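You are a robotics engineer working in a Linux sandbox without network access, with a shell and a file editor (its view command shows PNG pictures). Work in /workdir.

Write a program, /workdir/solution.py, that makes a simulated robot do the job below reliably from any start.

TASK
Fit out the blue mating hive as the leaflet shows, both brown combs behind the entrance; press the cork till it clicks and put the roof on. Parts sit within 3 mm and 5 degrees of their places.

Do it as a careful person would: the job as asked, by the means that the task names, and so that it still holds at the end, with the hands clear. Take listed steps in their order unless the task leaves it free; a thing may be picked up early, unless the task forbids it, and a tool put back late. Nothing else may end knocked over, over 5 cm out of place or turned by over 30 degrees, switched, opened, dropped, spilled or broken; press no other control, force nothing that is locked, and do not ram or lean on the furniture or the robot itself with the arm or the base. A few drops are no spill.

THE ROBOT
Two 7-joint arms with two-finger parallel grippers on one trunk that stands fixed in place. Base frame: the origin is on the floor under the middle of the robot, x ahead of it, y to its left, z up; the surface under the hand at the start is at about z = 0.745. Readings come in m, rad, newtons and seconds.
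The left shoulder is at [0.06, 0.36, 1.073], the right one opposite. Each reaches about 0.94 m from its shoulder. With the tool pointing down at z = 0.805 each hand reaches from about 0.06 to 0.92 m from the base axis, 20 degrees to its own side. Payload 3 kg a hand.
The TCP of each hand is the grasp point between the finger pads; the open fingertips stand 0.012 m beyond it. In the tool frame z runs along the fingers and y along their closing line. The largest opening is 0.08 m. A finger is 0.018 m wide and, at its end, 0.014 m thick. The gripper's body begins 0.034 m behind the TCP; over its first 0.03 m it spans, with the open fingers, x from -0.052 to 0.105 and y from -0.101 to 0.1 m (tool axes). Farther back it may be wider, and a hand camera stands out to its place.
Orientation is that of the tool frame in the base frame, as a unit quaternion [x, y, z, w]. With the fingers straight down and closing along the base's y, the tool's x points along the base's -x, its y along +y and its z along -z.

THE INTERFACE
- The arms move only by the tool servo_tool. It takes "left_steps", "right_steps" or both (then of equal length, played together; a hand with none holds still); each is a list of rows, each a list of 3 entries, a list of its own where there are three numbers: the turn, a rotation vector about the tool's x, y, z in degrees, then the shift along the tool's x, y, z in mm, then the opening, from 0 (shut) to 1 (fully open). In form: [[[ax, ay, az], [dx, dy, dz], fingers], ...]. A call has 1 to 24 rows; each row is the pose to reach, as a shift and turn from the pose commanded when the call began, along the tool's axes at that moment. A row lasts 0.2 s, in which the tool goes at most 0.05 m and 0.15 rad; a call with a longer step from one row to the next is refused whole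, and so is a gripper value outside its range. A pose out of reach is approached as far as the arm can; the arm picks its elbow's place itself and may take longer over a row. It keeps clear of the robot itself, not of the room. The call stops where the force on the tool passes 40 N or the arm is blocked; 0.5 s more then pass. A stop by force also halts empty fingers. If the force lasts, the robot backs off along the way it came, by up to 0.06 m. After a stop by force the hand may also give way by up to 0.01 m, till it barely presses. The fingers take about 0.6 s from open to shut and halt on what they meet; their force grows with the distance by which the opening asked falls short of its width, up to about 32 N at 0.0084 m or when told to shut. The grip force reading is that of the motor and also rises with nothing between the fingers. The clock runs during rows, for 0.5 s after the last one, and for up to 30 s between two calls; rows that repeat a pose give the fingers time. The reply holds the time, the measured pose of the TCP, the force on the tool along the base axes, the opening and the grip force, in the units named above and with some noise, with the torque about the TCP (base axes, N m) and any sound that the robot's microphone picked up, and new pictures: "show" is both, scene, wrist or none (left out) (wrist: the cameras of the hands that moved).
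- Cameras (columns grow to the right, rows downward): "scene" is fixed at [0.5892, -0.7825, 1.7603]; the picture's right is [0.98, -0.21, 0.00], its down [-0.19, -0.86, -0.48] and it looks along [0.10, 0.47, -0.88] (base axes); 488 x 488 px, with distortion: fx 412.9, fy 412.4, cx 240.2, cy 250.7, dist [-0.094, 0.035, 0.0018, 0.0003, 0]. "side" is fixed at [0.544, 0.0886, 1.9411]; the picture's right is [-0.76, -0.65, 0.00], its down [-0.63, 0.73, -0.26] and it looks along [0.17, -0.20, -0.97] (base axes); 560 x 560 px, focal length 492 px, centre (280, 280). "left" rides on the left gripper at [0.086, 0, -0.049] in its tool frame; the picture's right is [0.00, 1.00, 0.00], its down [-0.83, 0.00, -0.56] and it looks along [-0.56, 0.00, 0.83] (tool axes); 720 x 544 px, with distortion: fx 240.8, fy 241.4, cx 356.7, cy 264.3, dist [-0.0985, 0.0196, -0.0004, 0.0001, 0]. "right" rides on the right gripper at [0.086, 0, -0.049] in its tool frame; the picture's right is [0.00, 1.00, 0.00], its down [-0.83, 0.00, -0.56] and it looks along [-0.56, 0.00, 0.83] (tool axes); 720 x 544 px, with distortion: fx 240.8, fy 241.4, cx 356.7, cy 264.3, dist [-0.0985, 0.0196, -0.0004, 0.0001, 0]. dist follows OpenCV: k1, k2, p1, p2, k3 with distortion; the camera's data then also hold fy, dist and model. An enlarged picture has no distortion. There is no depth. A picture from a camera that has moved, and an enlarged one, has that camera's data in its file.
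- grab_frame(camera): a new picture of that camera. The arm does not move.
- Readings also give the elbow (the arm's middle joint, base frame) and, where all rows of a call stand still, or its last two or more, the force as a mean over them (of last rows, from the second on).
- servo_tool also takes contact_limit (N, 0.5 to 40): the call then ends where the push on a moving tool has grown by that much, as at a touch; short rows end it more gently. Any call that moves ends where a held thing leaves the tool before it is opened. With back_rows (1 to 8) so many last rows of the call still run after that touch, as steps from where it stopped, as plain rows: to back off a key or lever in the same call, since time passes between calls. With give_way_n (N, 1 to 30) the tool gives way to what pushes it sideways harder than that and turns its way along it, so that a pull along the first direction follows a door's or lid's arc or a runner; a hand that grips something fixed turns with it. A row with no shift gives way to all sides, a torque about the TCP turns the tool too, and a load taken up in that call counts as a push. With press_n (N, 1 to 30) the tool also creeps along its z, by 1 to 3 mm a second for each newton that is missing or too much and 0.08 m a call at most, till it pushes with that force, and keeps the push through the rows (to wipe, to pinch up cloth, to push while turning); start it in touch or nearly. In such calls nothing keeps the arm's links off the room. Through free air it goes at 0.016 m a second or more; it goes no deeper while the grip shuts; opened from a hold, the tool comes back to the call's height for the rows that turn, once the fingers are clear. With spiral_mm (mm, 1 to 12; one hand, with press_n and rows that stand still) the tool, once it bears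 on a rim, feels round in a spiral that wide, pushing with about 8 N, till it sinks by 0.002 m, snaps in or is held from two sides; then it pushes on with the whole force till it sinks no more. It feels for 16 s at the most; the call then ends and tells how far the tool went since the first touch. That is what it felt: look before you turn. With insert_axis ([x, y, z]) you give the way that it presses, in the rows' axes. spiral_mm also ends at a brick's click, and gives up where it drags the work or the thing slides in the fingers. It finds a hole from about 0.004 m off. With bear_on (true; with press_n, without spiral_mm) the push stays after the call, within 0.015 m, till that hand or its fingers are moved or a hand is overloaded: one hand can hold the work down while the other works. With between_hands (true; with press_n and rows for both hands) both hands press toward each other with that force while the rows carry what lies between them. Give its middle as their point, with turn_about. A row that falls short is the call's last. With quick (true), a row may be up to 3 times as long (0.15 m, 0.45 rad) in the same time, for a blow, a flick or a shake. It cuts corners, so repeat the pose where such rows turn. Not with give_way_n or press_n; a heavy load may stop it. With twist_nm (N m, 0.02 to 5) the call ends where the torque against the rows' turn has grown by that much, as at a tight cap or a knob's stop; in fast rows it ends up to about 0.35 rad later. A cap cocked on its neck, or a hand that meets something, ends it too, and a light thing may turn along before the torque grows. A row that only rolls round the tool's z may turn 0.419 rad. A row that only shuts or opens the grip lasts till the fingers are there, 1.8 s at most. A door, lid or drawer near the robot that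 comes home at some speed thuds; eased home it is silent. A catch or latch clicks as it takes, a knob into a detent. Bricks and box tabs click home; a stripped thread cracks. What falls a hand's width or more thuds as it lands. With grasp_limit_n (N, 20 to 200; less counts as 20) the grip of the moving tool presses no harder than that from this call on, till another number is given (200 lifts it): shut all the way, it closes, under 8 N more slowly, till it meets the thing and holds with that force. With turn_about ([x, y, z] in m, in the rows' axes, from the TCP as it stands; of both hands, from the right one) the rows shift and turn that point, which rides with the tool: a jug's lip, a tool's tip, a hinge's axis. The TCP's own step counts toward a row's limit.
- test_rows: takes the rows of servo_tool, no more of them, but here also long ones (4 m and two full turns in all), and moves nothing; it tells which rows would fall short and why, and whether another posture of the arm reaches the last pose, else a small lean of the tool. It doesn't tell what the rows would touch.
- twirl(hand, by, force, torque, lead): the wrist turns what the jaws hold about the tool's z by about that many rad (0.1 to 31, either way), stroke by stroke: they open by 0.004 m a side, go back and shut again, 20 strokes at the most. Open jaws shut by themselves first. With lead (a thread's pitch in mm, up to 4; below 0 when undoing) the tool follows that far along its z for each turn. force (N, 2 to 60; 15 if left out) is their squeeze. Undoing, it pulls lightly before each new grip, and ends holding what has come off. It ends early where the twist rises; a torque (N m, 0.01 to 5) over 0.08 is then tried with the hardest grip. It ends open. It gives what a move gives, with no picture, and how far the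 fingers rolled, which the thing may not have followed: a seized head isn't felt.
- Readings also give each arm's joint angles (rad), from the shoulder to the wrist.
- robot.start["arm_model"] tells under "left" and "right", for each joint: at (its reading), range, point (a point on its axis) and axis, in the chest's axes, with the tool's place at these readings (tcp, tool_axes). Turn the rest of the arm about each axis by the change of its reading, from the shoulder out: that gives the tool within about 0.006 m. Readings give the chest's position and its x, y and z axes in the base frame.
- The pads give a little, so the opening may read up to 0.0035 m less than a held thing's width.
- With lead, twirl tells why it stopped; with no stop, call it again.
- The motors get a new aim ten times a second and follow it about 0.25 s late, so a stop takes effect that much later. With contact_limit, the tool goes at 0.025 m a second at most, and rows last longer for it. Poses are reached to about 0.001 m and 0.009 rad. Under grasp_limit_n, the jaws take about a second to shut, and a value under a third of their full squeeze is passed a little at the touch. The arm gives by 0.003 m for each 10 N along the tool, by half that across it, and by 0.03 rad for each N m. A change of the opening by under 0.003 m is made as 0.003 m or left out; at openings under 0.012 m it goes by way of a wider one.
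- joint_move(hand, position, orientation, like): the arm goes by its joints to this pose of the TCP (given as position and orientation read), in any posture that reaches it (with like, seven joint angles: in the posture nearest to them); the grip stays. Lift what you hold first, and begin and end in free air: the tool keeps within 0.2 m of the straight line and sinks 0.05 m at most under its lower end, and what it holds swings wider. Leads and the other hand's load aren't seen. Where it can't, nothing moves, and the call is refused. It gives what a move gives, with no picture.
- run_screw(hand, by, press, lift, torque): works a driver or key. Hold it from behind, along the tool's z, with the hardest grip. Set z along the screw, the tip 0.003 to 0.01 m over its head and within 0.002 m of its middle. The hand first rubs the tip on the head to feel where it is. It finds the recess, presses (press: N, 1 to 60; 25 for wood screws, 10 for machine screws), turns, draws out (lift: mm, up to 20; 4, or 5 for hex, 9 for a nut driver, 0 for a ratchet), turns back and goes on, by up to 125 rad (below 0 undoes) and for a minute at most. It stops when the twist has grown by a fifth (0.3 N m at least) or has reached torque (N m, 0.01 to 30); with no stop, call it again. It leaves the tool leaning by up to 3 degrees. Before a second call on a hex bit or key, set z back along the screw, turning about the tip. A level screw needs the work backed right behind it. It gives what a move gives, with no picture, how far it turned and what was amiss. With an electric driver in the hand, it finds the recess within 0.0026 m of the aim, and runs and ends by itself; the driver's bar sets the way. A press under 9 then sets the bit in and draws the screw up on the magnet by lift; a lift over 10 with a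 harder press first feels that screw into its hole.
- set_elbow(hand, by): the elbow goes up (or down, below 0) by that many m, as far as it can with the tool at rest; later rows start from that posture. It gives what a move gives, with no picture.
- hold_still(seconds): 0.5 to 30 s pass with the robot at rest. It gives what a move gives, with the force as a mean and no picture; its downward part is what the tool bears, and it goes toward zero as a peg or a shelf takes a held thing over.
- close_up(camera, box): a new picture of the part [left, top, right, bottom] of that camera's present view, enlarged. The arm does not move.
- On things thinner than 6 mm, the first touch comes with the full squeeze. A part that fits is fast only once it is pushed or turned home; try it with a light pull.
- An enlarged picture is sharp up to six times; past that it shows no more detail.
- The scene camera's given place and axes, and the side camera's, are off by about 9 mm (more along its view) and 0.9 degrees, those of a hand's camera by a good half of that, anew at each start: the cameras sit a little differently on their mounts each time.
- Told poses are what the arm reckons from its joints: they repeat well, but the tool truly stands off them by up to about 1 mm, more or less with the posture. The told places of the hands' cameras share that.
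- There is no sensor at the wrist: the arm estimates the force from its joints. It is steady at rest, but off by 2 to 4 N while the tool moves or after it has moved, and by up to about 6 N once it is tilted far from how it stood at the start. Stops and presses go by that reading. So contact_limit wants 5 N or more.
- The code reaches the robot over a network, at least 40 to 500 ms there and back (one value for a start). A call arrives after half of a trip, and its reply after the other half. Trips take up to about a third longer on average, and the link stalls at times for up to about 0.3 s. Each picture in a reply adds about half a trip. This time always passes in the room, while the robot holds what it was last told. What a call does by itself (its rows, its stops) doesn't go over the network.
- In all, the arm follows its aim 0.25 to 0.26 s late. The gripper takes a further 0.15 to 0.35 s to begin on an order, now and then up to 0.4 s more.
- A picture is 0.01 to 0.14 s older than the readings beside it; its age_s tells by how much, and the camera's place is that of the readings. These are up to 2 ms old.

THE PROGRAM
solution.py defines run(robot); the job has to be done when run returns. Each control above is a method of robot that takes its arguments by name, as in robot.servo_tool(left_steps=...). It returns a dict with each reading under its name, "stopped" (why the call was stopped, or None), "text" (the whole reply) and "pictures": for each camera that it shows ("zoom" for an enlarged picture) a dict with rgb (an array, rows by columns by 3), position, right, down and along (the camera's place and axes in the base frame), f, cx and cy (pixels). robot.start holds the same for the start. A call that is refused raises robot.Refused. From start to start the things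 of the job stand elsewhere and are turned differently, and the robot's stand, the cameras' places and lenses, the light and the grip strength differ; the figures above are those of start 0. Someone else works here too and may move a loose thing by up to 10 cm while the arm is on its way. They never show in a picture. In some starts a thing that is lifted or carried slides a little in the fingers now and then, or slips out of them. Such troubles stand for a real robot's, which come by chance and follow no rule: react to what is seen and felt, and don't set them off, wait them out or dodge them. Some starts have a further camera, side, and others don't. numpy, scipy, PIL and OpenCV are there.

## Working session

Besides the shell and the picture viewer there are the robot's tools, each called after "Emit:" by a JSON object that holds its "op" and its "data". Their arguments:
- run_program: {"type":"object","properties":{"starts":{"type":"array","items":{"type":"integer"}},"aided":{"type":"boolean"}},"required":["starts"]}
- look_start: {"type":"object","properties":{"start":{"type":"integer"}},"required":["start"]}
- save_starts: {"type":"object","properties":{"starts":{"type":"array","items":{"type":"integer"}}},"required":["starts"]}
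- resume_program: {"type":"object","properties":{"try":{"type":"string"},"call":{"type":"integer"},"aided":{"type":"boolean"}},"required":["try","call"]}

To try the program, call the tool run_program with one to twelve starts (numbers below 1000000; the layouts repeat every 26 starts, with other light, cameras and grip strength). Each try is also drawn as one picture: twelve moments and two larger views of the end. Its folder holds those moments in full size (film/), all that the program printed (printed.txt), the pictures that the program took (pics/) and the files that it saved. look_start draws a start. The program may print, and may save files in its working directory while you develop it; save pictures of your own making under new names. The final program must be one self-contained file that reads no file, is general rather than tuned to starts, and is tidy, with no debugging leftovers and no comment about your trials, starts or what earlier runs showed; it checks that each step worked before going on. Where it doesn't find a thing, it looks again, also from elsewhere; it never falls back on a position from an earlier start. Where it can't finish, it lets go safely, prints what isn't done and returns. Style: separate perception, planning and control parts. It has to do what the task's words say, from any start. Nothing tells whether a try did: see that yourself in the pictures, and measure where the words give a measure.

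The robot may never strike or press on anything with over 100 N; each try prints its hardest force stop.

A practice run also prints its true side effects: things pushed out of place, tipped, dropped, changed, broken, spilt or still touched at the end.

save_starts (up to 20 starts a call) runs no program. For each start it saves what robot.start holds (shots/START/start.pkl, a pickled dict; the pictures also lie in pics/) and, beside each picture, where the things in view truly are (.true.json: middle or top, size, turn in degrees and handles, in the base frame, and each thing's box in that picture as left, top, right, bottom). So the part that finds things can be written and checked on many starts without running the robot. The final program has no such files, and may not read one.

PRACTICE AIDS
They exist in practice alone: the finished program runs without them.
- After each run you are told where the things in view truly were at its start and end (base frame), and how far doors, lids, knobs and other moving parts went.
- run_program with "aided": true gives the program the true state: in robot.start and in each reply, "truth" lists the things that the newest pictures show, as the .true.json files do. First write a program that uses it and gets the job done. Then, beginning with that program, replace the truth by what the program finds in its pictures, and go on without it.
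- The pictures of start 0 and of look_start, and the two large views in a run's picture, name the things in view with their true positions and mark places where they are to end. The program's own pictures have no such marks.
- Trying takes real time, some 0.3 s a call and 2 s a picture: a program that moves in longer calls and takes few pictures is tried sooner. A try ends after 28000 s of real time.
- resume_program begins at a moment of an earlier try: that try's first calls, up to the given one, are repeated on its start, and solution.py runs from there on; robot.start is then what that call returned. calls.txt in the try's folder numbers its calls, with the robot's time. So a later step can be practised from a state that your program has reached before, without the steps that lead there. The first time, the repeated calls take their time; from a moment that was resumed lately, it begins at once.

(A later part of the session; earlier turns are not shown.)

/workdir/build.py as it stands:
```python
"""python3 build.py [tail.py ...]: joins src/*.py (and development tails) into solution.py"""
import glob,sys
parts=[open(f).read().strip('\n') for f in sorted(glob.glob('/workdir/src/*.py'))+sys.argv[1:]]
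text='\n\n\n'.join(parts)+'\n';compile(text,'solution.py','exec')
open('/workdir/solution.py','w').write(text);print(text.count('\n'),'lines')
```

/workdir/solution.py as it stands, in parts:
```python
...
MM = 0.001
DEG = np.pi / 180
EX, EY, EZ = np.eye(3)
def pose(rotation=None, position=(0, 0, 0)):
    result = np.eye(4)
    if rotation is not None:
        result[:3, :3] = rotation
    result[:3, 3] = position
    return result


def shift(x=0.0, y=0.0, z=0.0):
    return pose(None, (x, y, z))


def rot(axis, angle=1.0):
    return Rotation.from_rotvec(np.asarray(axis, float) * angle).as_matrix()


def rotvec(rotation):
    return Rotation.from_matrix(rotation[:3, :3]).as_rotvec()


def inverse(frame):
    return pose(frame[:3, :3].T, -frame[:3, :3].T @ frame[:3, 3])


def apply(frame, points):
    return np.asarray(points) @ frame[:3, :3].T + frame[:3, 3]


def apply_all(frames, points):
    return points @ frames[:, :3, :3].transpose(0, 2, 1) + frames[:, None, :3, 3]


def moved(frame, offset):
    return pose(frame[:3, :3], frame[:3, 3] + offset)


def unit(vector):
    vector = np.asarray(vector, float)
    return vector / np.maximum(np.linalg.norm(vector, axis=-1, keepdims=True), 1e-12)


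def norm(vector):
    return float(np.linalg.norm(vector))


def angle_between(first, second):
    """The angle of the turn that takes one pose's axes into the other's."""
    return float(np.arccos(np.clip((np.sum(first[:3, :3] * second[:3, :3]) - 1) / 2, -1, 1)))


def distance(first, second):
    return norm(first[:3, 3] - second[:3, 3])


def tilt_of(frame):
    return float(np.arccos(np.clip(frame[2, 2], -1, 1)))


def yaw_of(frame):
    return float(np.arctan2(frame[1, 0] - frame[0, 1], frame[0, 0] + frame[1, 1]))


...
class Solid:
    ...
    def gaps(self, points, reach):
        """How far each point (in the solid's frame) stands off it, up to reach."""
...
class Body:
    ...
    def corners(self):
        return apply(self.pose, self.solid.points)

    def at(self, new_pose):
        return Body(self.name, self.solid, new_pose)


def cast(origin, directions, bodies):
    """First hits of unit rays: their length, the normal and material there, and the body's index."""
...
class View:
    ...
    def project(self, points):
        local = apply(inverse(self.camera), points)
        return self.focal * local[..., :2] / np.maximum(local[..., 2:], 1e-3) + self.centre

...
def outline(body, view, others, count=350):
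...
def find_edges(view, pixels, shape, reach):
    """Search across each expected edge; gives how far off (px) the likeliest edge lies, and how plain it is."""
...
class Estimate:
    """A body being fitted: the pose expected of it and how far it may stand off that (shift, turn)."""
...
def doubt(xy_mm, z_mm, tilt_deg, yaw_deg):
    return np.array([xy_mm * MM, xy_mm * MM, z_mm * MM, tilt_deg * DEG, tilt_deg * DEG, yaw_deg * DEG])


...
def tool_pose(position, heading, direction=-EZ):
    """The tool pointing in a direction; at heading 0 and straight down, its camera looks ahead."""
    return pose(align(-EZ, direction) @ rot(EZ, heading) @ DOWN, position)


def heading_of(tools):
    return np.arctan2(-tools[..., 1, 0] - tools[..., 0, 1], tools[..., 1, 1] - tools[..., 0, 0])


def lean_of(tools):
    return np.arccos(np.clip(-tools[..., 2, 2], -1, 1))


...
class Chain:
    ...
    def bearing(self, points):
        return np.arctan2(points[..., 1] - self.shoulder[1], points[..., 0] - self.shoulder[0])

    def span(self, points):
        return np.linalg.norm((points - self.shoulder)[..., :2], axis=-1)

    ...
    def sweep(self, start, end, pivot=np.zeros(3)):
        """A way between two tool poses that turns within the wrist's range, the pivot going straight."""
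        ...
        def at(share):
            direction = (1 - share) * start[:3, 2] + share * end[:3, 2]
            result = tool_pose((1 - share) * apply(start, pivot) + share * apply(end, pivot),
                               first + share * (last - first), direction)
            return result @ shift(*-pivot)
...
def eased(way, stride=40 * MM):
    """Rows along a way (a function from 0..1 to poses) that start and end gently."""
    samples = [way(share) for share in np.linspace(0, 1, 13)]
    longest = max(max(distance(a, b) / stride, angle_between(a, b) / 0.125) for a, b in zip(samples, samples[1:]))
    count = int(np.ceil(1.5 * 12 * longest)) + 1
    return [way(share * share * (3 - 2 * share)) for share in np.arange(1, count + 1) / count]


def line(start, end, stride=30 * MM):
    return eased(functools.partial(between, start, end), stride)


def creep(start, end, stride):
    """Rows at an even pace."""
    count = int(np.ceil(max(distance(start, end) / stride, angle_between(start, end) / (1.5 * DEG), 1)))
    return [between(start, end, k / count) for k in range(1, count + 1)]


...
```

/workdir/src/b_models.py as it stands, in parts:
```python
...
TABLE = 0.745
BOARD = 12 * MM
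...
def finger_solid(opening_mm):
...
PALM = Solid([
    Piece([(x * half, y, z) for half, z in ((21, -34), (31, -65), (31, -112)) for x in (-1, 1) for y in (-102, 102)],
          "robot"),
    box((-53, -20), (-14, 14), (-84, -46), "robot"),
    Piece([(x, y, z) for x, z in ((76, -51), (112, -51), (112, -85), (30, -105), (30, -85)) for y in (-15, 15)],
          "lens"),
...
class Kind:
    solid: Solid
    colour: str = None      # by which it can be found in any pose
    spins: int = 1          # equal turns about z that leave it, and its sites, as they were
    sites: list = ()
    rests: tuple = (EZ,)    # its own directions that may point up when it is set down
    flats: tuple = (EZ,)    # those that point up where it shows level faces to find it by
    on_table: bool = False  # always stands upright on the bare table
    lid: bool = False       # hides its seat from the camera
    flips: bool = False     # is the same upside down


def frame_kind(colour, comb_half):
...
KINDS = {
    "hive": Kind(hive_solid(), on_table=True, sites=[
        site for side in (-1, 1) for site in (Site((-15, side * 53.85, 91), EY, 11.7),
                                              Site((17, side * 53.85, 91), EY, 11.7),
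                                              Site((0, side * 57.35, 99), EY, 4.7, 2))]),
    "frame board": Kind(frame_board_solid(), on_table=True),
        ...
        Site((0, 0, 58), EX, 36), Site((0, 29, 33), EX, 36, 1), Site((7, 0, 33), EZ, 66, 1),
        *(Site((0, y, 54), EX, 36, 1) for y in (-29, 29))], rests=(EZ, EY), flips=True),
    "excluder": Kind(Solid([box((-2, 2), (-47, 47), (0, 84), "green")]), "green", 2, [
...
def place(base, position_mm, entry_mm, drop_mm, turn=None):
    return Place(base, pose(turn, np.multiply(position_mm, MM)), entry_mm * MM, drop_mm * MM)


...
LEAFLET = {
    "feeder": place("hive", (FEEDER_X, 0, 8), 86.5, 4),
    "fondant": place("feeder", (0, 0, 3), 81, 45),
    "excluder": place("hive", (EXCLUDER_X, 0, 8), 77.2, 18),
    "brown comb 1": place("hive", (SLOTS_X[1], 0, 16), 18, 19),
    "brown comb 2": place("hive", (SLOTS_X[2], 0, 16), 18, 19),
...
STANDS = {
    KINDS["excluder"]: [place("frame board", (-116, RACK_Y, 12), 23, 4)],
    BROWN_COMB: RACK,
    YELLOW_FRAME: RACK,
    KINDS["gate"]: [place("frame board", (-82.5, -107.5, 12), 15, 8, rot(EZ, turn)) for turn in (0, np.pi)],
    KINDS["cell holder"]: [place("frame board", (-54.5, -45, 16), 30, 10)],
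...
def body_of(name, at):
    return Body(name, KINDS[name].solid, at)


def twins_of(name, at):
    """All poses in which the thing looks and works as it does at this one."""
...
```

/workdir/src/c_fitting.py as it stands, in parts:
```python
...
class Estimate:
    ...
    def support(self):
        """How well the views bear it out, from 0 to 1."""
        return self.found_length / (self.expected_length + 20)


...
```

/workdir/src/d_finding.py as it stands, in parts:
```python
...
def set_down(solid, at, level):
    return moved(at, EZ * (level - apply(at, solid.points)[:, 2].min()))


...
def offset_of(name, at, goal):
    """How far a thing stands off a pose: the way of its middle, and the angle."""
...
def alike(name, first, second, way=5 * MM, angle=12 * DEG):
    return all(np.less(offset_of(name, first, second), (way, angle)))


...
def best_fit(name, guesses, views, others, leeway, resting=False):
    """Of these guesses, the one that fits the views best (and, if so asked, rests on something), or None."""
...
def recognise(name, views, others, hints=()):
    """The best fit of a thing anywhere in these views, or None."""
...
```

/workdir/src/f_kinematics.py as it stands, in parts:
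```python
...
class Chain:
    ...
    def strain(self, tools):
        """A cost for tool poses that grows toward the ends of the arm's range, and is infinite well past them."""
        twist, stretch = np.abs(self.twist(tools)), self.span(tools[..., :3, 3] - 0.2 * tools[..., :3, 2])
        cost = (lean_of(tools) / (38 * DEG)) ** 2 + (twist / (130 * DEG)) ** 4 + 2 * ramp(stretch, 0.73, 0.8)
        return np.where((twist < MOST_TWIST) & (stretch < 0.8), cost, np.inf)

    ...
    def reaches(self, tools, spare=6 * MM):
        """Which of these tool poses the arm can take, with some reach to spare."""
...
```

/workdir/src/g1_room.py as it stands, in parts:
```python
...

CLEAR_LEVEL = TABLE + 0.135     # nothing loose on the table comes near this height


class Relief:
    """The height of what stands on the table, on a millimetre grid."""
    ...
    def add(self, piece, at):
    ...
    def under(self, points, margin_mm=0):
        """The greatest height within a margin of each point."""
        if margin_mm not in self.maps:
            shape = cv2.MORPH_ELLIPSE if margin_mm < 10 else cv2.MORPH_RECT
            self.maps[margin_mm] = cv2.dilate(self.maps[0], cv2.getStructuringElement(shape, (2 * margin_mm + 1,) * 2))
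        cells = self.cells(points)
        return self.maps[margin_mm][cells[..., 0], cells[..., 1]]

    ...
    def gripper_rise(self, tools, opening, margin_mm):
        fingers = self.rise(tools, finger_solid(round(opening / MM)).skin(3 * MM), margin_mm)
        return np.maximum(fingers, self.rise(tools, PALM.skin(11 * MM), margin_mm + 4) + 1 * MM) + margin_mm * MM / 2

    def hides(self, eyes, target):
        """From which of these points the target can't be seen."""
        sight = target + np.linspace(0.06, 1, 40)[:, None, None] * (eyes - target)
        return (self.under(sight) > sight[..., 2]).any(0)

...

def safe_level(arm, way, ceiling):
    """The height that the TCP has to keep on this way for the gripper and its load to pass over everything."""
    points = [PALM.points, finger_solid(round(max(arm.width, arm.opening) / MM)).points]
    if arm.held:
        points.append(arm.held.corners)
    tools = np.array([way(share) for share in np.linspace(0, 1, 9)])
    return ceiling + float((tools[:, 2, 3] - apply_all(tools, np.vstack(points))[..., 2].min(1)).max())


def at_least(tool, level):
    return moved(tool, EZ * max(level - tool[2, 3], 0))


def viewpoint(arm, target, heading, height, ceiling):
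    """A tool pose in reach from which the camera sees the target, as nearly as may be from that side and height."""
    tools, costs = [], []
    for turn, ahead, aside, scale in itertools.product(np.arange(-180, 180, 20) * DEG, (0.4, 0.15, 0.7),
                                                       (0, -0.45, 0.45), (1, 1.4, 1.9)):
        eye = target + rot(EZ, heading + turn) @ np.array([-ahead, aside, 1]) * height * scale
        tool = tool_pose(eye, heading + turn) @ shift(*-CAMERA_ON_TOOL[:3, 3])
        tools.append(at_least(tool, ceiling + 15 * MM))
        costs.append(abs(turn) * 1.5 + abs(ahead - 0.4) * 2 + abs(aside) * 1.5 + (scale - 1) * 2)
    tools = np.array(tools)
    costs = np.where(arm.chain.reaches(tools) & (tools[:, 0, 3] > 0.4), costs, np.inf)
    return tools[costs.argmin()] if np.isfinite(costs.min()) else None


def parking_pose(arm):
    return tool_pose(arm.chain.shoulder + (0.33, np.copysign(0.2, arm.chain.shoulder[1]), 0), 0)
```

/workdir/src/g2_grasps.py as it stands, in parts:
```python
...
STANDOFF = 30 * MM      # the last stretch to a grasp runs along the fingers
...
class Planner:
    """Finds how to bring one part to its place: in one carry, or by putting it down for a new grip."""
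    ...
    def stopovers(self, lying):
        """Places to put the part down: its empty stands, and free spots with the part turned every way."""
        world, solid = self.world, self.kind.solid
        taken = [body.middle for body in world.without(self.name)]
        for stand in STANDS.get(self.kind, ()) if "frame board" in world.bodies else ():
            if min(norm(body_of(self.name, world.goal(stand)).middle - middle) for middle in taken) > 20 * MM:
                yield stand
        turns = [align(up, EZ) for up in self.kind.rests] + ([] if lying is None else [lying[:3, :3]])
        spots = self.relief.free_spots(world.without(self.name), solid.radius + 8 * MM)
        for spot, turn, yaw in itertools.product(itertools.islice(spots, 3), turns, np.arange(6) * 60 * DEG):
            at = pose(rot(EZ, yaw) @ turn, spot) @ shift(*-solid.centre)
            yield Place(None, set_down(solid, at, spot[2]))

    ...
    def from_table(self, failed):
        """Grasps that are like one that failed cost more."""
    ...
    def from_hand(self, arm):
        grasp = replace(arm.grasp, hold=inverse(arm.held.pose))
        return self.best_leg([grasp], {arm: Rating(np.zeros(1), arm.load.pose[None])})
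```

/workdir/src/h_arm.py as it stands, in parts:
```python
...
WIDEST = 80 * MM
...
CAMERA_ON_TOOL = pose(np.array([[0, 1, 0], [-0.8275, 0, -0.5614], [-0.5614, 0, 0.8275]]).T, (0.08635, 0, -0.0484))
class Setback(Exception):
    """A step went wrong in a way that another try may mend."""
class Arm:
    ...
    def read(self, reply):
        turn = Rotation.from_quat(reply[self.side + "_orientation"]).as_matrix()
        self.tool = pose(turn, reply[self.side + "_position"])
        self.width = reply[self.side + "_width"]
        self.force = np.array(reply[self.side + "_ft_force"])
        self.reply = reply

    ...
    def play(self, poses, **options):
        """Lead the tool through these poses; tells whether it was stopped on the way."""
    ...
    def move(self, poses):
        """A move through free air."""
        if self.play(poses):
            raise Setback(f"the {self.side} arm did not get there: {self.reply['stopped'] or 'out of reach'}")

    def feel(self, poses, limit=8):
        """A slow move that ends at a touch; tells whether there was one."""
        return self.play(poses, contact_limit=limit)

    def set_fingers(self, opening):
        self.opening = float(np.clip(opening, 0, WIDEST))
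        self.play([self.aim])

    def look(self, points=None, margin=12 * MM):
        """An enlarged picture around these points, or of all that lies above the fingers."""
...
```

```bash
cd /workdir && cat > src/e_world.py <<'EOF'
# ======================================================================================
# Perception, part 3: keeping track of the things
# ======================================================================================

CLEAR_LEVEL = TABLE + 0.135     # nothing loose on the table comes near this height
FAIR_SUPPORT, GOOD_SUPPORT = 0.33, 0.6


class World:
    """What is known to stand on the table."""

    def __init__(self):
        self.bodies = {}
        self.bases = {}         # for each part that sits in another: that one
        self.unsure = set()     # things that may no longer be where they were seen

    def __getitem__(self, name):
        return self.bodies[name]

    def riders(self, name):
        return [part for rider, base in self.bases.items() if base == name for part in (rider, *self.riders(rider))]

    def root(self, name):
        return self.root(self.bases[name]) if name in self.bases else name

    def without(self, *names):
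        return [body for name, body in self.bodies.items() if name not in names]

    def put(self, name, at):
        """Note a thing's pose; what sits in it goes along."""
        if name in self.bodies:
            change = at @ inverse(self[name].pose)
            for rider in self.riders(name):
                self.bodies[rider] = body_of(rider, change @ self[rider].pose)
        self.bodies[name] = body_of(name, at)

    def take(self, name):
        self.bases.pop(name, None)
        return self.bodies.pop(name)

    def goal(self, where):
        return self[where.base].pose @ where.seat if where.base else where.seat

    def stands(self, name):
        return STANDS.get(KINDS[name], []) if "frame board" in self.bodies else []

    @property
    def ceiling(self):
        """The height above which the way is free."""
        return max([CLEAR_LEVEL, *(body.corners[:, 2].max() + 15 * MM for body in self.bodies.values())])


def leeway_of(name):
    """How far a thing may stand off the pose noted for it, in a close look."""
    return doubt(4, 1, 0.3, 3) if KINDS[name].on_table else doubt(4, 2, 3, 4)


def locate(world, name, views):
    """Look for a thing in its stands, then anywhere in the views; notes it and gives its support."""
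    others = world.without(name, *world.riders(name))
    best = best_fit(name, [world.goal(stand) for stand in world.stands(name)], views, others, doubt(3, 1.5, 3, 3))
    if not best or best.support < GOOD_SUPPORT:
        elsewhere = recognise(name, views, others, [world[name].pose] if name in world.bodies else [])
        if not best or best.support < 0.4 or (elsewhere and elsewhere.support > best.support + 0.15):
            best = elsewhere
    if not best or best.support < FAIR_SUPPORT:
        return 0.0
    world.put(name, best.body.pose)
    world.bases.pop(name, None)
    if any(alike(name, best.body.pose, world.goal(stand)) for stand in world.stands(name)):
        world.bases[name] = "frame board"
    return best.support


def follow(world, name, views):
    """Whether a thing still stands where it was noted; if so, its pose is made more exact."""
    others = world.without(name)
    near = Estimate(world[name], leeway_of(name))
    fit([near], views, others, (6, 4, 2, 1, 0.6, 0.5))
    if near.support < GOOD_SUPPORT and world.root(name) in (name, "frame board"):
        far = recognise(name, views, world.without(name, *world.riders(name)))
        if far and far.support > near.support + 0.1 and not alike(name, far.body.pose, near.body.pose, 3 * MM):
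            world.put(name, far.body.pose)
            return False
    if near.support >= FAIR_SUPPORT:
        world.put(name, near.body.pose)
    return near.support >= FAIR_SUPPORT


def fit_load(load, tool, view, others):
    """The pose of the part in the fingers, where it may have slid or swung about their closing line."""
    leeway = np.array([2 * MM, 0.6 * MM, 2 * MM, 1 * DEG, 3 * DEG, 1 * DEG])
    in_hand, estimates = inverse(tool) @ load.pose, []
    for swing, slide in itertools.product((0, -8, 8, -18, 18, -30, 30), (0, 5)):
        guess = moved(tool @ pose(rot(EY, swing * DEG)) @ in_hand, -EZ * slide * MM)
        estimates.append(Estimate(load.at(guess), leeway, tool[:3, :3]))
        fit(estimates[-1:], [view], others, (3, 2, 1, 0.6, 0.4))
        if estimates[0].support > GOOD_SUPPORT:
            break
    best = max(estimates, key=lambda estimate: estimate.found_length * estimate.support)
    return best if best.support > estimates[0].support + 0.12 else estimates[0]


def fit_seated(world, name, where, views):
    """The pose of a part that was let go at a place: in its seat, or caught higher up or aslant."""
    seat, middle = world.goal(where), KINDS[name].solid.centre
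    guesses = [moved(seat, EZ * height) for height in (0, 6 * MM, 13 * MM, where.entry)]
    guesses += [moved(seat, EZ * 6 * MM) @ pose(rot(axis, angle * DEG), middle) @ shift(*-middle)
                for axis in (EX, EY) for angle in (-14, 14)]
    return best_fit(name, guesses, views, world.without(name), doubt(4, 4, 6, 6))
EOF
python3 - <<'EOF'
p='/workdir/src/g1_room.py';s=open(p).read()
s=s.replace('''CLEAR_LEVEL = TABLE + 0.135     # nothing loose on the table comes near this height


''','\n')
a=s.index('def viewpoint');b=s.index('def parking_pose')
s=s[:a]+'''def viewpoint(arm, target, heading, height, ceiling, relief=None):
    """A tool pose in reach from which the camera sees the target, as nearly as may be from that side and height."""
    tools, costs = [], []
    for turn, ahead, aside, scale in itertools.product(np.arange(-180, 180, 20) * DEG, (0.4, 0.15, 0.7),
                                                       (0, -0.45, 0.45, -0.9, 0.9), (1, 1.4, 1.9)):
        eye = target + rot(EZ, heading + turn) @ np.array([-ahead, aside, 1]) * height * scale
        tools.append(tool_pose(eye, heading + turn) @ shift(*-CAMERA_ON_TOOL[:3, 3]))
        costs.append(abs(turn) * 1.5 + abs(ahead - 0.4) * 2 + abs(aside) * 1.5 + (scale - 1) * 2)
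    tools, costs = np.array(tools), np.array(costs)
    tools[:, 2, 3] = np.maximum(tools[:, 2, 3], safe_level(arm, tools[:1], ceiling))
    if relief:
        costs += 3 * relief.hides(apply_all(tools, CAMERA_ON_TOOL[None, :3, 3])[:, 0], target)
    if arm.held:
        eye = CAMERA_ON_TOOL[:3, 3]
        sights = np.einsum("nij,ni->nj", tools[:, :3, :3], target - tools[:, :3, 3]) - eye
        costs += 5 * (cast(eye, unit(sights), [arm.held])[3] >= 0)
    costs[~np.isfinite(arm.chain.strain(tools)) | (tools[:, 0, 3] < 0.4)] = np.inf
    ranked = np.argsort(costs)[:min(np.isfinite(costs).sum(), 60)]
    return next(iter(tools[ranked[arm.chain.reaches(tools[ranked])]]), None) if len(ranked) else None


'''+s[b:]
a=s.index('def safe_level');b=s.index('def at_least')
s=s[:a]+'''def safe_level(arm, tools, ceiling):
    """The height that the TCP has to keep for the gripper, turned like these, and its load to pass over everything."""
    points = [PALM.points, finger_solid(round(max(arm.width, arm.opening) / MM)).points]
    if arm.held:
        points.append(arm.held.corners)
    tools = np.array(tools)
    return ceiling + float((tools[:, 2, 3] - apply_all(tools, np.vstack(points))[..., 2].min(1)).max())


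'''+s[b:]
open(p,'w').write(s)

p='/workdir/src/g2_grasps.py';s=open(p).read()
s=s.replace('for stand in STANDS.get(self.kind, ()) if "frame board" in world.bodies else ():','for stand in world.stands(self.name):')
open(p,'w').write(s)

p='/workdir/src/h_arm.py';s=open(p).read()
s=s.replace('''    def set_fingers(self, opening):
        self.opening = float(np.clip(opening, 0, WIDEST))
        self.play([self.aim])
''','''    def set_fingers(self, opening, **options):
        self.opening = float(np.clip(opening, 0, WIDEST))
        self.play([self.aim], **options)

    def aim_for(self, tool):
        """The pose to ask for, near the present one, so that the tool comes to rest at this one."""
        return tool @ inverse(self.tool) @ self.aim
''')
open(p,'w').write(s)
EOF
cat > src/i_mover.py <<'EOF'
# ======================================================================================
# Control, part 2: moving about, and taking the pictures that perception needs
# ======================================================================================

SURVEY_SPOTS = {"left": (0.28, -0.08), "right": (-0.62, -0.4, -0.15)}
SURVEY_ORDER = ("hive", "frame board", "feeder", "fondant", "gate", "cell holder", "cork", "excluder",
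                "yellow frame 1", "yellow frame 2", "yellow frame 3", "brown comb 1", "brown comb 2",
                "roof", "inner cover", "roof board")


class Mover:
    """Takes one arm at a time over the table; the other one waits at its side."""

    def __init__(self, robot, world):
        self.world = world
        self.arms = [Arm(robot, side) for side in ("left", "right")]

    def over(self, arm, tool):
        return at_least(tool, safe_level(arm, [tool], self.world.ceiling))

    def rise(self, arm):
        goal = self.over(arm, arm.aim)
        if distance(arm.aim, goal) > 1 * MM:
            arm.move(line(arm.aim, goal))

    def fly(self, arm, goal):
        way = arm.chain.sweep(arm.aim, goal)
        level = safe_level(arm, [way(share) for share in np.linspace(0, 1, 9)], self.world.ceiling)
        stops = [arm.aim, at_least(arm.aim, level), at_least(goal, level), goal]
        stretches = [(start, end) for start, end in zip(stops, stops[1:]) if not np.allclose(start, end, atol=1e-4)]
        arm.move([row for stretch in stretches for row in eased(arm.chain.sweep(*stretch))])

    def park(self, arm):
        if distance(arm.aim, parking_pose(arm)) > 10 * MM:
            self.fly(arm, parking_pose(arm))

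    def travel(self, arm, goal):
        """To this pose, or to above it where it lies among the things."""
        for other in self.arms:
            if other is not arm:
                self.park(other)
        self.fly(arm, self.over(arm, goal))

    def lower(self, arm, goal, *further):
        """Across to above this pose, then down to it and on through any further ones, by feel."""
        stops = [at_least(goal, arm.aim[2, 3]), goal, *further]
        rows = creep(arm.aim, stops[0], 4 * MM)
        for start, end in zip(stops, stops[1:]):
            rows += creep(start, end, 2.5 * MM if end is stops[-1] and further else 5 * MM)
        if arm.feel(rows):
            raise Setback(f"the {arm.side} hand touched something on its way down")

    def nearest(self, point):
        """The arm that holds something, else the one that has this point best in its range."""
        return min(self.arms, key=lambda arm: (not arm.held, arm.chain.span(point)))


class Scout:
    """Looks for things with the hand cameras."""

    def __init__(self, mover):
        self.mover, self.world = mover, mover.world

    def snap(self, arm, target, heading, height, points=None, margin=12 * MM, relief=None):
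        """A list with one view of the target, or with none if the arm can't get one."""
        tool = viewpoint(arm, target, heading, height, self.world.ceiling, relief)
        if tool is None:
            return []
        self.mover.travel(arm, tool)
        view = arm.look(points, margin)
        view.robot_parts += [arm.load] if arm.held else []
        return [view]

    def overview(self, heading=0.0):
        """Views of the whole table."""
        loaded = [arm for arm in self.mover.arms if arm.held]
        return [view for arm in self.mover.arms for y in SURVEY_SPOTS[arm.side]
                for view in self.snap((loaded or [arm])[0], np.array([0.78, y, TABLE]), heading, 0.36)]

    def circle(self, arm, body, turns, height, margin=12 * MM):
        """Views of a thing from several sides."""
        top = np.r_[body.middle[:2], body.corners[:, 2].max()]
        relief = Relief(self.world.without(body.name, *self.world.riders(body.name)))
        return [view for turn in turns for view in self.snap(
            arm, top, arm.chain.bearing(top) + turn * DEG, height, body.corners, margin, relief)]

    def calibrate(self, arm):
        """Learn how the camera sits on the hand, from the hive seen from three sides; tells whether it worked."""
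        hive = self.world["hive"]
        views = self.circle(arm, hive, (-65, 0, 65), 0.18)
        results = []
        for turn in (0, np.pi):
            arm.mount.error = np.zeros(6)
            estimate = Estimate(hive.at(hive.pose @ pose(rot(EZ, turn))), doubt(15, 0.05, 0.02, 5))
            for _ in range(3):
                fit([estimate], views, (), (12, 8, 5, 3, 2, 1.2, 0.7, 0.6), [arm.mount], 200)
            results.append((estimate, arm.mount.error))
        best, arm.mount.error = max(results, key=lambda result: result[0].support)
        checks = [Estimate(best.body, doubt(0.1, 0.1, 0.1, 0.1)) for _ in views]
        for check, view in zip(checks, views):
            fit([check], [view], (), (0.6,))
        if len(views) < 2 or min(check.support for check in checks) < 0.5:
            arm.mount.error = np.zeros(6)
            return False
        self.world.put("hive", best.body.pose)
        return True

    def survey(self):
        """Find the hive, set up both cameras on it, and note where everything else is."""
        waiting, views = self.mover.arms[::-1], []
        for heading in (0, 0, 70 * DEG, -70 * DEG):
            views = self.overview(heading)
            if locate(self.world, "hive", views):
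                first_seen = self.world["hive"].pose
                waiting = list(itertools.dropwhile(self.calibrate, waiting))
                if not waiting and alike("hive", first_seen, self.world["hive"].pose, 15 * MM):
                    break
        if waiting:
            raise Setback("the hive was not found")
        for name in SURVEY_ORDER[1:]:
            locate(self.world, name, views)

    def inspect(self, name):
        """A close look from several sides at a thing that is roughly known; tells whether it is there."""
        body = self.world[name]
        arm, views = self.mover.nearest(body.middle), []
        for turns, margin in (((-45, 45), 40 * MM), ((-100, 0, 100), 110 * MM)):
            views += self.circle(arm, body, turns, 0.11 + body.solid.radius * 0.6, margin)
            if locate(self.world, name, views) > 0.45:
                return True
        return locate(self.world, name, views) > 0

    def find(self, name):
        """Look for a thing where it was last, then all over the table from one side after another."""
        found = name in self.world.bodies and self.inspect(name)
        for heading in (0, 70 * DEG, -70 * DEG):
            if not found:
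                views = self.overview(heading)
                for other in SURVEY_ORDER:
                    if other != name and other in self.world.bodies and other not in self.world.bases:
                        follow(self.world, other, views)
                found = locate(self.world, name, views) and self.inspect(name)
        if not found:
            raise Setback(f"the {name} was not found")
        self.world.unsure.discard(name)

    def sight(self, arm, name):
        """Check from where the arm stands that a thing hasn't moved."""
        if not follow(self.world, name, [arm.look(self.world[name].corners, 30 * MM)]):
            self.world.unsure |= {name, self.world.root(name)}
            raise Setback(f"the {name} is not where it was")

    def take_aim(self, arm, where):
        """Measure, in one picture, how the part sits in the fingers and where its base stands."""
        world, load = self.world, arm.load
        seat = load.at(world.goal(where))
        view = arm.look(np.vstack([load.corners, seat.corners]), 20 * MM)
        load = fit_load(arm.load, arm.tool, view, world.without()).body
        arm.held = load.at(inverse(arm.tool) @ load.pose)
        view.robot_parts.append(load)
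        return view
EOF
cat > src/j_skills.py <<'EOF'
# ======================================================================================
# Control, part 3: picking, inserting, pressing and dragging
# ======================================================================================

SIDESTEPS = np.array([(0, 0, 0), (0, 0, 0), (0.8, 0.8, 0), (-0.8, -0.8, 0), (0.8, -0.8, 0), (-0.8, 0.8, 0)]) * MM


class Hands:
    def __init__(self, scout):
        self.scout, self.mover, self.world = scout, scout.mover, scout.world

    def grip(self, arm, name, start, grasp):
        """Shut the jaws on a thing; start is the twin of its pose that the grasp refers to."""
        world = self.world
        twin = inverse(world[name].pose) @ start
        arm.opening = grasp.opening
        self.mover.travel(arm, start @ grasp.hold @ shift(z=-STANDOFF))
        self.scout.sight(arm, name)
        tool = arm.aim_for(world[name].pose @ twin @ grasp.hold)
        world.unsure.add(name)
        self.mover.lower(arm, tool @ shift(z=-STANDOFF), tool)
        arm.set_fingers(0, grasp_limit_n=KINDS[name].squeeze)
        arm.held, arm.grasp = body_of(name, inverse(grasp.hold)), grasp
        if not arm.holding:
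            self.let_go(arm)
            raise Setback(f"the jaws missed the {name}")
        world.unsure.discard(name)

    def let_go(self, arm):
        arm.held = None
        arm.set_fingers(max(arm.grasp.opening, arm.width + 4 * MM))
        arm.play(creep(arm.aim, arm.aim @ shift(z=-STANDOFF), 6 * MM))
        self.mover.rise(arm)

    def pick(self, name, leg):
        arm = leg.arm
        self.grip(arm, name, leg.start, leg.grasp)
        self.world.take(name)
        arm.move(creep(arm.aim, moved(arm.aim, EZ * 24 * MM), 4 * MM))
        self.mover.rise(arm)

    def tool_for(self, arm, where, height):
        """The tool's pose that has the part this far above its seat."""
        return moved(self.world.goal(where) @ inverse(arm.held.pose), EZ * height)

    def line_up(self, arm, where, height):
        """Bring the part to this height above its seat, and measure there how the two stand."""
        world, lid = self.world, KINDS[arm.held.name].lid
        goal = self.tool_for(arm, where, height)
        if distance(goal, arm.aim) > 0.2 * MM:
            self.mover.lower(arm, goal)
        view = self.scout.take_aim(arm, where)
        if where.base and not lid and not follow(world, where.base, [view]):
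            world.unsure.add(world.root(where.base))
            raise Setback(f"the {where.base} is not where it was")

    def look_past(self, arm, where):
        """Measure the base from beside it, since a lid in the hand hides it."""
        world, base = self.world, self.world[where.base]
        above = self.mover.over(arm, self.tool_for(arm, where, 0))
        sides = np.array([moved(above, side * 0.125 * base.pose[:3, 1]) for side in (-1, 1)])
        views = []
        for tool in sides[arm.chain.reaches(sides)]:
            self.mover.travel(arm, tool)
            views.append(arm.look(base.corners))
            views[-1].robot_parts.append(arm.load)
        if not follow(world, where.base, views):
            world.unsure.add(where.base)
            raise Setback(f"the {where.base} is not where it was")

    def release_height(self, arm, where):
        """How far above the seat the fingers have room to open."""
        relief = Relief(self.world.without())
        rise = float(relief.gripper_rise(self.tool_for(arm, where, 0)[None], arm.grasp.opening, 1)[0])
        if rise > where.drop + 3 * MM:
            raise Setback(f"the {arm.held.name} has shifted in the fingers")
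        return max(rise, 0.4 * MM)

    def deliver(self, leg):
        """Carry the part in the hand to the leg's place, put it in and let go."""
        arm, where, name = leg.arm, leg.where, leg.arm.held.name
        if where.base and KINDS[name].lid:
            self.look_past(arm, where)
        self.mover.travel(arm, self.tool_for(arm, where, where.entry + 20 * MM))
        self.line_up(arm, where, arm.load.pose[2, 3] - self.world.goal(where)[2, 3])
        for sidestep in SIDESTEPS:
            self.line_up(arm, where, where.entry + 6 * MM)
            if self.insert(arm, where, sidestep):
                self.world.put(name, self.world.goal(where))
                self.let_go(arm)
                return
        raise Setback(f"the {name} did not go in")

    def insert(self, arm, where, sidestep):
        """One straight way down from above the seat; tells whether the part got there, and draws it back if not."""
        rise = self.release_height(arm, where)
        heights = np.unique(np.maximum([where.entry + 4 * MM, where.entry - 8 * MM, rise + 5 * MM, rise], rise))[::-1]
        stops = [moved(arm.aim_for(self.tool_for(arm, where, height)), sidestep) for height in heights]
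        arm.move(creep(arm.aim, stops[0], 2 * MM) + stops[:1])
        rows = []
        for start, end in zip(stops, stops[1:]):
            rows += creep(start, end, 1.5 * MM if start is stops[0] or end is stops[-1] else 4 * MM)
        arm.feel(rows)
        if not arm.holding:
            raise Setback(f"the {arm.held.name} left the fingers")
        if arm.tool[2, 3] - stops[-1][2, 3] < 2.5 * MM:
            return True
        arm.move(creep(arm.aim, at_least(arm.aim, stops[0][2, 3] + 2 * MM), 4 * MM))
        return False

    def touch(self, arm, tool):
        """Set the shut fingertips on what lies at this pose's tip."""
        arm.opening = 0
        self.mover.travel(arm, tool)
        self.mover.lower(arm, moved(tool, EZ * 6 * MM))
        return arm.feel(creep(arm.aim, moved(tool, -EZ * 5 * MM), 1.2 * MM), 6)

    def press(self, name, force):
        """Press a part down into its seat with the shut fingertips; tells whether it clicked."""
        body = self.world[name]
        top = np.r_[body.middle[:2], body.corners[:, 2].max()]
        arm, tool = fingertip_pose(self.mover.arms, Relief(self.world.without()), top)
        self.touch(arm, tool)
        clicked = False
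        for _ in range(3):
            down = (-EZ @ arm.aim[:3, :3]).tolist()
            arm.play([arm.aim] * 6, press_n=force, insert_axis=down)
            arm.aim = arm.tool
            clicked = "click" in arm.reply["text"].lower()
            if clicked:
                break
        self.mover.rise(arm)
        return clicked

    def drag(self, name):
        """Draw a thing that is out of reach nearer, with the shut fingertips pressed on its top."""
        arm, tool, way = plan_drag(self.world, self.mover.arms, name)
        self.world.unsure.add(name)
        if self.touch(arm, tool):
            for share in (0, 0.5, 0.5):
                down = (-EZ @ arm.aim[:3, :3]).tolist()
                rows = creep(arm.aim, moved(arm.aim, share * way), 3 * MM)
                arm.play(rows + rows[-1:] * 2, press_n=8, insert_axis=down)
                arm.aim = arm.tool
            self.world.put(name, moved(self.world[name].pose, way))
        self.mover.rise(arm)
EOF
cat > src/g3_pushes.py <<'EOF'
# ======================================================================================
# Planning, part 4: pressing on things and dragging them
# ======================================================================================

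FINGERTIP = 12 * MM


def fingertip_poses(arm, relief, point):
    """Tool poses that set the shut fingertips on a point, and their costs."""
    outward = rot(EZ, arm.chain.bearing(point)) @ EX
    tools = np.array([tool_pose(point, heading * DEG, np.sin(lean * DEG) * outward - np.cos(lean * DEG) * EZ)
                      for lean in (0, 10, 20, 30, 40) for heading in range(0, 360, 15)])
    tips = apply_all(tools, finger_solid(0).points)
    lowest = tips[..., 2] < tips[..., 2].min(1, keepdims=True) + 0.5 * MM
    tools[:, :3, 3] += point - (tips * lowest[..., None]).sum(1) / lowest.sum(1, keepdims=True)
    high = tools.copy()
    high[:, 2, 3] = CLEAR_LEVEL + 0.05
    able = arm.chain.reaches(tools) & arm.chain.reaches(high) & (relief.gripper_rise(tools, 0, 1) < 3 * MM)
    return tools, np.where(able, arm.chain.strain(tools), np.inf)


def fingertip_pose(arms, relief, *points):
    """The arm and the tool pose that best set the shut fingertips on one of these points."""
    options = [(costs.min(), arm, tools[costs.argmin()]) for arm in arms for point in points
               for tools, costs in [fingertip_poses(arm, relief, point)]]
    cost, arm, tool = min(options, key=lambda option: option[0])
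    if not np.isfinite(cost):
        raise Setback("no hand can get at it")
    return arm, tool


def plan_drag(world, arms, name):
    """Where to press on a thing's top, and the way to draw it so that it comes into easy reach."""
    body, relief = world[name], Relief(world.without())
    arm = min(arms, key=lambda arm: arm.chain.span(body.middle))
    inward = -rot(EZ, arm.chain.bearing(body.middle)) @ EX
    points = body.middle + np.arange(0, body.solid.radius, 4 * MM)[:, None] * inward
    points[:, 2] = relief.under(points)
    on_top = points[body.solid.gaps(apply(inverse(body.pose), points), 5 * MM) < 1 * MM]
    point = on_top[max(len(on_top) - 6, 0)]
    arm, tool = fingertip_pose([arm], relief, point)
    return arm, tool, inward * max(arm.chain.span(body.middle) - 0.775, 25 * MM)
EOF
cat > src/k_job.py <<'EOF'
# ======================================================================================
# The job: the leaflet's steps, each one checked
# ======================================================================================

MOST_TRIES = 9
SEATED = (2.4 * MM, 4 * DEG)
CORK_PUSH = 28


class Job:
    def __init__(self, robot):
        self.world = World()
        self.mover = Mover(robot, self.world)
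        self.scout = Scout(self.mover)
        self.hands = Hands(self.scout)
        self.done = []

    @property
    def loaded_arm(self):
        return next((arm for arm in self.mover.arms if arm.held), None)

    def refresh(self, name):
        """Find again whatever may have moved, and the part that is needed next."""
        world = self.world
        if name not in world.bodies and not self.loaded_arm:
            world.unsure.add(name)
        for other in SURVEY_ORDER:
            if other in world.unsure:
                self.scout.find(other)

    def check_seat(self, name, where, arm):
        """Look at a part that was let go at a place; tells whether it sits there."""
        world = self.world
        views = self.scout.circle(arm, world[name], (-40, 40), 0.1 + 0.4 * world[name].solid.radius, 30 * MM)
        if where.base:
            follow(world, where.base, views)
        estimate = fit_seated(world, name, where, views)
        if not estimate or estimate.support < FAIR_SUPPORT:
            world.unsure.add(name)
            return False
        world.put(name, estimate.body.pose)
        seated = alike(name, estimate.body.pose, world.goal(where), *SEATED)
        if seated and where.base:
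            world.bases[name] = where.base
        return seated

    def carry(self, name, failed):
        """Bring a part one leg nearer to its place; tells whether it now sits there."""
        final = LEAFLET[name]
        planner, arm = Planner(self.world, self.mover.arms, name, final), self.loaded_arm
        leg = planner.from_hand(arm) if arm else planner.from_table(failed)
        if leg is None and not arm:
            self.hands.drag(name)
            return False
        if leg is None:
            raise Setback("there is no way to put it down")
        if not arm:
            failed.append(leg.grasp)
            self.hands.pick(name, leg)
        self.hands.deliver(leg)
        failed.clear()
        return self.check_seat(name, leg.where, leg.arm) and leg.where.base == final.base

    def recover(self):
        """After a setback: note a part that was lost, and draw the hands up."""
        for arm in self.mover.arms:
            if arm.held and not arm.holding:
                self.world.put(arm.held.name, set_down(arm.held.solid, arm.load.pose, TABLE + BOARD))
                self.world.unsure.add(arm.held.name)
                arm.held = None
            self.mover.rise(arm)

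    def step(self, name):
        """Tells whether the part came to sit in its place."""
        failed = []
        if name not in self.world.bases:
            self.world.unsure.add(name)
        for _ in range(MOST_TRIES):
            try:
                self.refresh(name)
                if self.carry(name, failed):
                    return name != "cork" or self.hands.press(name, CORK_PUSH)
            except Setback as setback:
                print(f"{name}: {setback}")
                self.recover()
        return False

    def run(self):
        self.scout.survey()
        for name in LEAFLET:
            if not self.step(name):
                break
            self.done.append(name)

    def finish(self):
        for arm in self.mover.arms:
            self.mover.park(arm)
        missing = [name for name in LEAFLET if name not in self.done]
        print("Not done: " + ", ".join(missing) if missing else "The hive is fitted out.")


def run(robot):
    job = Job(robot)
    try:
        job.run()
    except Setback as setback:
        print(f"Stopped: {setback}")
    job.finish()
EOF
python3 - <<'EOF'
p='/workdir/src/b_models.py';s=open(p).read()
s=s.replace('''    flips: bool = False     # is the same upside down
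''','''    flips: bool = False     # is the same upside down
    squeeze: float = 200    # the hardest grip that it may be given, in N
''')
s=s.replace("rests=(EZ, EY), flips=True),","rests=(EZ, EY), flips=True, squeeze=20),")
open(p,'w').write(s)
EOF
cat > t_log.py <<'EOF'
# ---- development tail: logs fits and saves overlays
import pickle,time,os,traceback
from PIL import Image
np.set_printoptions(suppress=True,linewidth=170,precision=2)
_T0=time.time();_N=[0];_LOG=[];_JOB=[None];_TRUTH={}
_NAMES={'hive':'mating hive body','frame board':'frame board','roof board':'hive roof board','feeder':'hive feeder','fondant':'bee fondant','excluder':'queen excluder','gate':'entrance gate','inner cover':'inner cover','cell holder':'queen cell holder','cork':'feed hole cork','roof':'hive roof','brown':'brown comb frame','yellow':'yellow foundation frame'}
def _p(*a): print(f'[{_N[0]} {time.time()-_T0:.0f}s]',*a,flush=True)
def _d(a,b,frame=None):
    R=np.eye(3) if frame is None else frame[:3,:3]
    return f'{((a[:3,3]-b[:3,3])@R*1000).round(1)} {(rotvec(a[:3,:3]@b[:3,:3].T)@R/DEG).round(1)}'
def _tr(name,T):
    r=_TRUTH.get(_NAMES[name if name in _NAMES else name.split()[0]])
    if not r: return ''
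    m=apply(T,KINDS[name].solid.centre);t=min(r,key=lambda t:norm(m-t['centre']))
    return f" true{((m-t['centre'])*1000).round(1)} tilt {tilt_of(T)/DEG:.0f}/{t['tilt']}"
def _draw(tag,views,bodies,others):
    for k,view in enumerate(views):
        im=view.rgb.copy();n=0
        for b in bodies:
            s=outline(b,view,[o for o in list(bodies)+list(others) if o is not b and o.name!=b.name],700)
            if not len(s.local): continue
            px=view.project(apply(b.pose,s.local));off,w=find_edges(view,px,s,3);n+=len(px)
            for p,o,ww in zip(px,off,w):
                cv2.circle(im,tuple(int(round(a*16)) for a in (p-0.5)),14,(0,255,0) if abs(o)<1.5 and ww>0.3 else (255,0,255),-1,cv2.LINE_AA,4)
        if n or len(views)<3: Image.fromarray(im).save(f'o{view.number:03d}_{tag.replace(" ","")}.jpg',quality=85)
class _Spy:
    def __init__(s,r): s._r=r;s.start=r.start;s.Refused=r.Refused
    def __getattr__(s,n):
        f=getattr(s._r,n)
        def g(**k):
            r=f(**k);_N[0]+=1
            if r.get('truth'):
                tr=r['truth'];names={t['name'] for t in tr}
                for nm in names:_TRUTH[nm]=[t for t in tr if t['name']==nm]
            extra=[l for l in r['text'].split('\n') if not l.startswith(('time_s','left_','right_','chest','Picture','picture','truth'))and l.strip()]
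            if n=='servo_tool' and (r['stopped'] or extra):
                side='left' if 'left_steps' in k else 'right'
                _p('   reply',r['stopped'],' | '.join(extra)[:260],'F',np.array(r[side+'_ft_force']),'z %.1f'%(r[side+'_position'][2]*1000))
            return r
        return g
_look=Arm.look
def _look2(self,*a,**k):
    v=_look(self,*a,**k);v.number=_N[0];w=_JOB[0].world
    _LOG.append(dict(n=_N[0],side=self.side,rgb=cv2.imencode('.png',v.rgb)[1],position=v.told[:3,3],right=v.told[:3,0],down=v.told[:3,1],along=v.told[:3,2],f=v.focal,cx=v.centre[0],cy=v.centre[1],width=self.width,mount=self.mount.error.copy(),held=self.held and (self.held.name,self.held.pose),world={n:b.pose for n,b in w.bodies.items()},bases=dict(w.bases)))
    return v
Arm.look=_look2
_fit=fit;_LAST=[None]
def fit(e,*a,**k):
    _fit(e,*a,**k)
    if _LAST[0] is None:_LAST[0]=e[0]
_follow=follow
def follow(world,name,views):
    old=world[name].pose;_LAST[0]=None;r=_follow(world,name,views);e=_LAST[0]
    _p('follow',name,r,f'{e.support:.2f}/{e.expected_length:.0f}',_d(e.body.pose,old,old),_tr(name,e.body.pose))
    if len(views)<4:_draw('f'+name,views,[e.body],world.without(name))
    return r
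_locate=locate
def locate(world,name,views):
    r=_locate(world,name,views)
    _p('locate',name,f'{r:.2f}',world.bases.get(name,''),(world[name].middle*1000).round() if r else '',f'yaw {yaw_of(world[name].pose)/DEG:.0f}' if r else '',_tr(name,world[name].pose) if r else '')
    if r and views[0].number>25:_draw('l'+name,views,[world[name]],world.without(name))
    return r
_fit_load=fit_load
def fit_load(load,tool,view,others):
    e=_fit_load(load,tool,view,others);_p('load',load.name,f'{e.support:.2f}/{e.expected_length:.0f}',_d(e.body.pose,load.pose,tool),_tr(load.name,e.body.pose))
    _draw('h'+load.name,[view],[e.body],others);return e
_fit_seated=fit_seated
def fit_seated(world,name,where,views):
    e=_fit_seated(world,name,where,views)
    if e:
        g=min(twins_of(name,world.goal(where)),key=lambda t:angle_between(t,e.body.pose));w,a=offset_of(name,e.body.pose,g)
        _p('SEAT',name,f'{e.support:.2f}/{e.expected_length:.0f} off {w/MM:.1f}mm {a/DEG:.1f}deg',_d(e.body.pose,g,g),_tr(name,e.body.pose));_draw('s'+name,views,[e.body],world.without(name))
    return e
def _wrap(cls,name,before=None,after=None):
    f=getattr(cls,name)
    def g(self,*a,**k):
        if before:_p(name,before(self,*a))
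        r=f(self,*a,**k)
        if after:_p(name,'->',after(self,r,*a))
        return r
    setattr(cls,name,g)
def _leg(l):
    if l is None: return 'NONE'
    t=l.start@l.grasp.hold;e=_JOB[0].world.goal(l.where)@l.grasp.hold
    return f'{l.arm.side[0]} c={l.cost:.1f} w={l.grasp.width/MM:.0f} tcp={(l.grasp.hold[:3,3]/MM).round().astype(int).tolist()} lean={lean_of(t)/DEG:.0f} hd={heading_of(t)/DEG:.0f} to {l.where.base} lean={lean_of(e)/DEG:.0f} hd={heading_of(e)/DEG:.0f}'
_wrap(Planner,'from_table',after=lambda s,r,*a:_leg(r));_wrap(Planner,'from_hand',after=lambda s,r,*a:_leg(r))
_wrap(Scout,'calibrate',after=lambda s,r,arm:f'{arm.side} {r} {(arm.mount.error[:3]*1000).round(1)} {(arm.mount.error[3:]/DEG).round(2)}'+_tr('hive',s.world['hive'].pose))
_wrap(Hands,'grip',after=lambda s,r,arm,*a:f'width {arm.width/MM:.1f} F {arm.force}')
_wrap(Hands,'insert',after=lambda s,r,arm,where,side:f'{r} above seat {_d(arm.load.pose,s.world.goal(where),s.world.goal(where))} F {arm.force}')
_wrap(Job,'step',before=lambda s,n:'=========== '+n)
_init=Job.__init__
def _init2(self,robot):_init(self,robot);_JOB[0]=self
Job.__init__=_init2
_run=run
def run(robot):
    try:_run(_Spy(robot))
    except Exception: print(traceback.format_exc())
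    finally: pickle.dump(_LOG,open('log.pkl','wb'));_p('end')
EOF
python3 build.py t_log.py && python3 -c "
import sys;sys.path.insert(0,'.');import solution" && python3 -m pyflakes solution.py 2>&1 | head
```

```text
2133 lines
python3.13: No module named pyflakes
```

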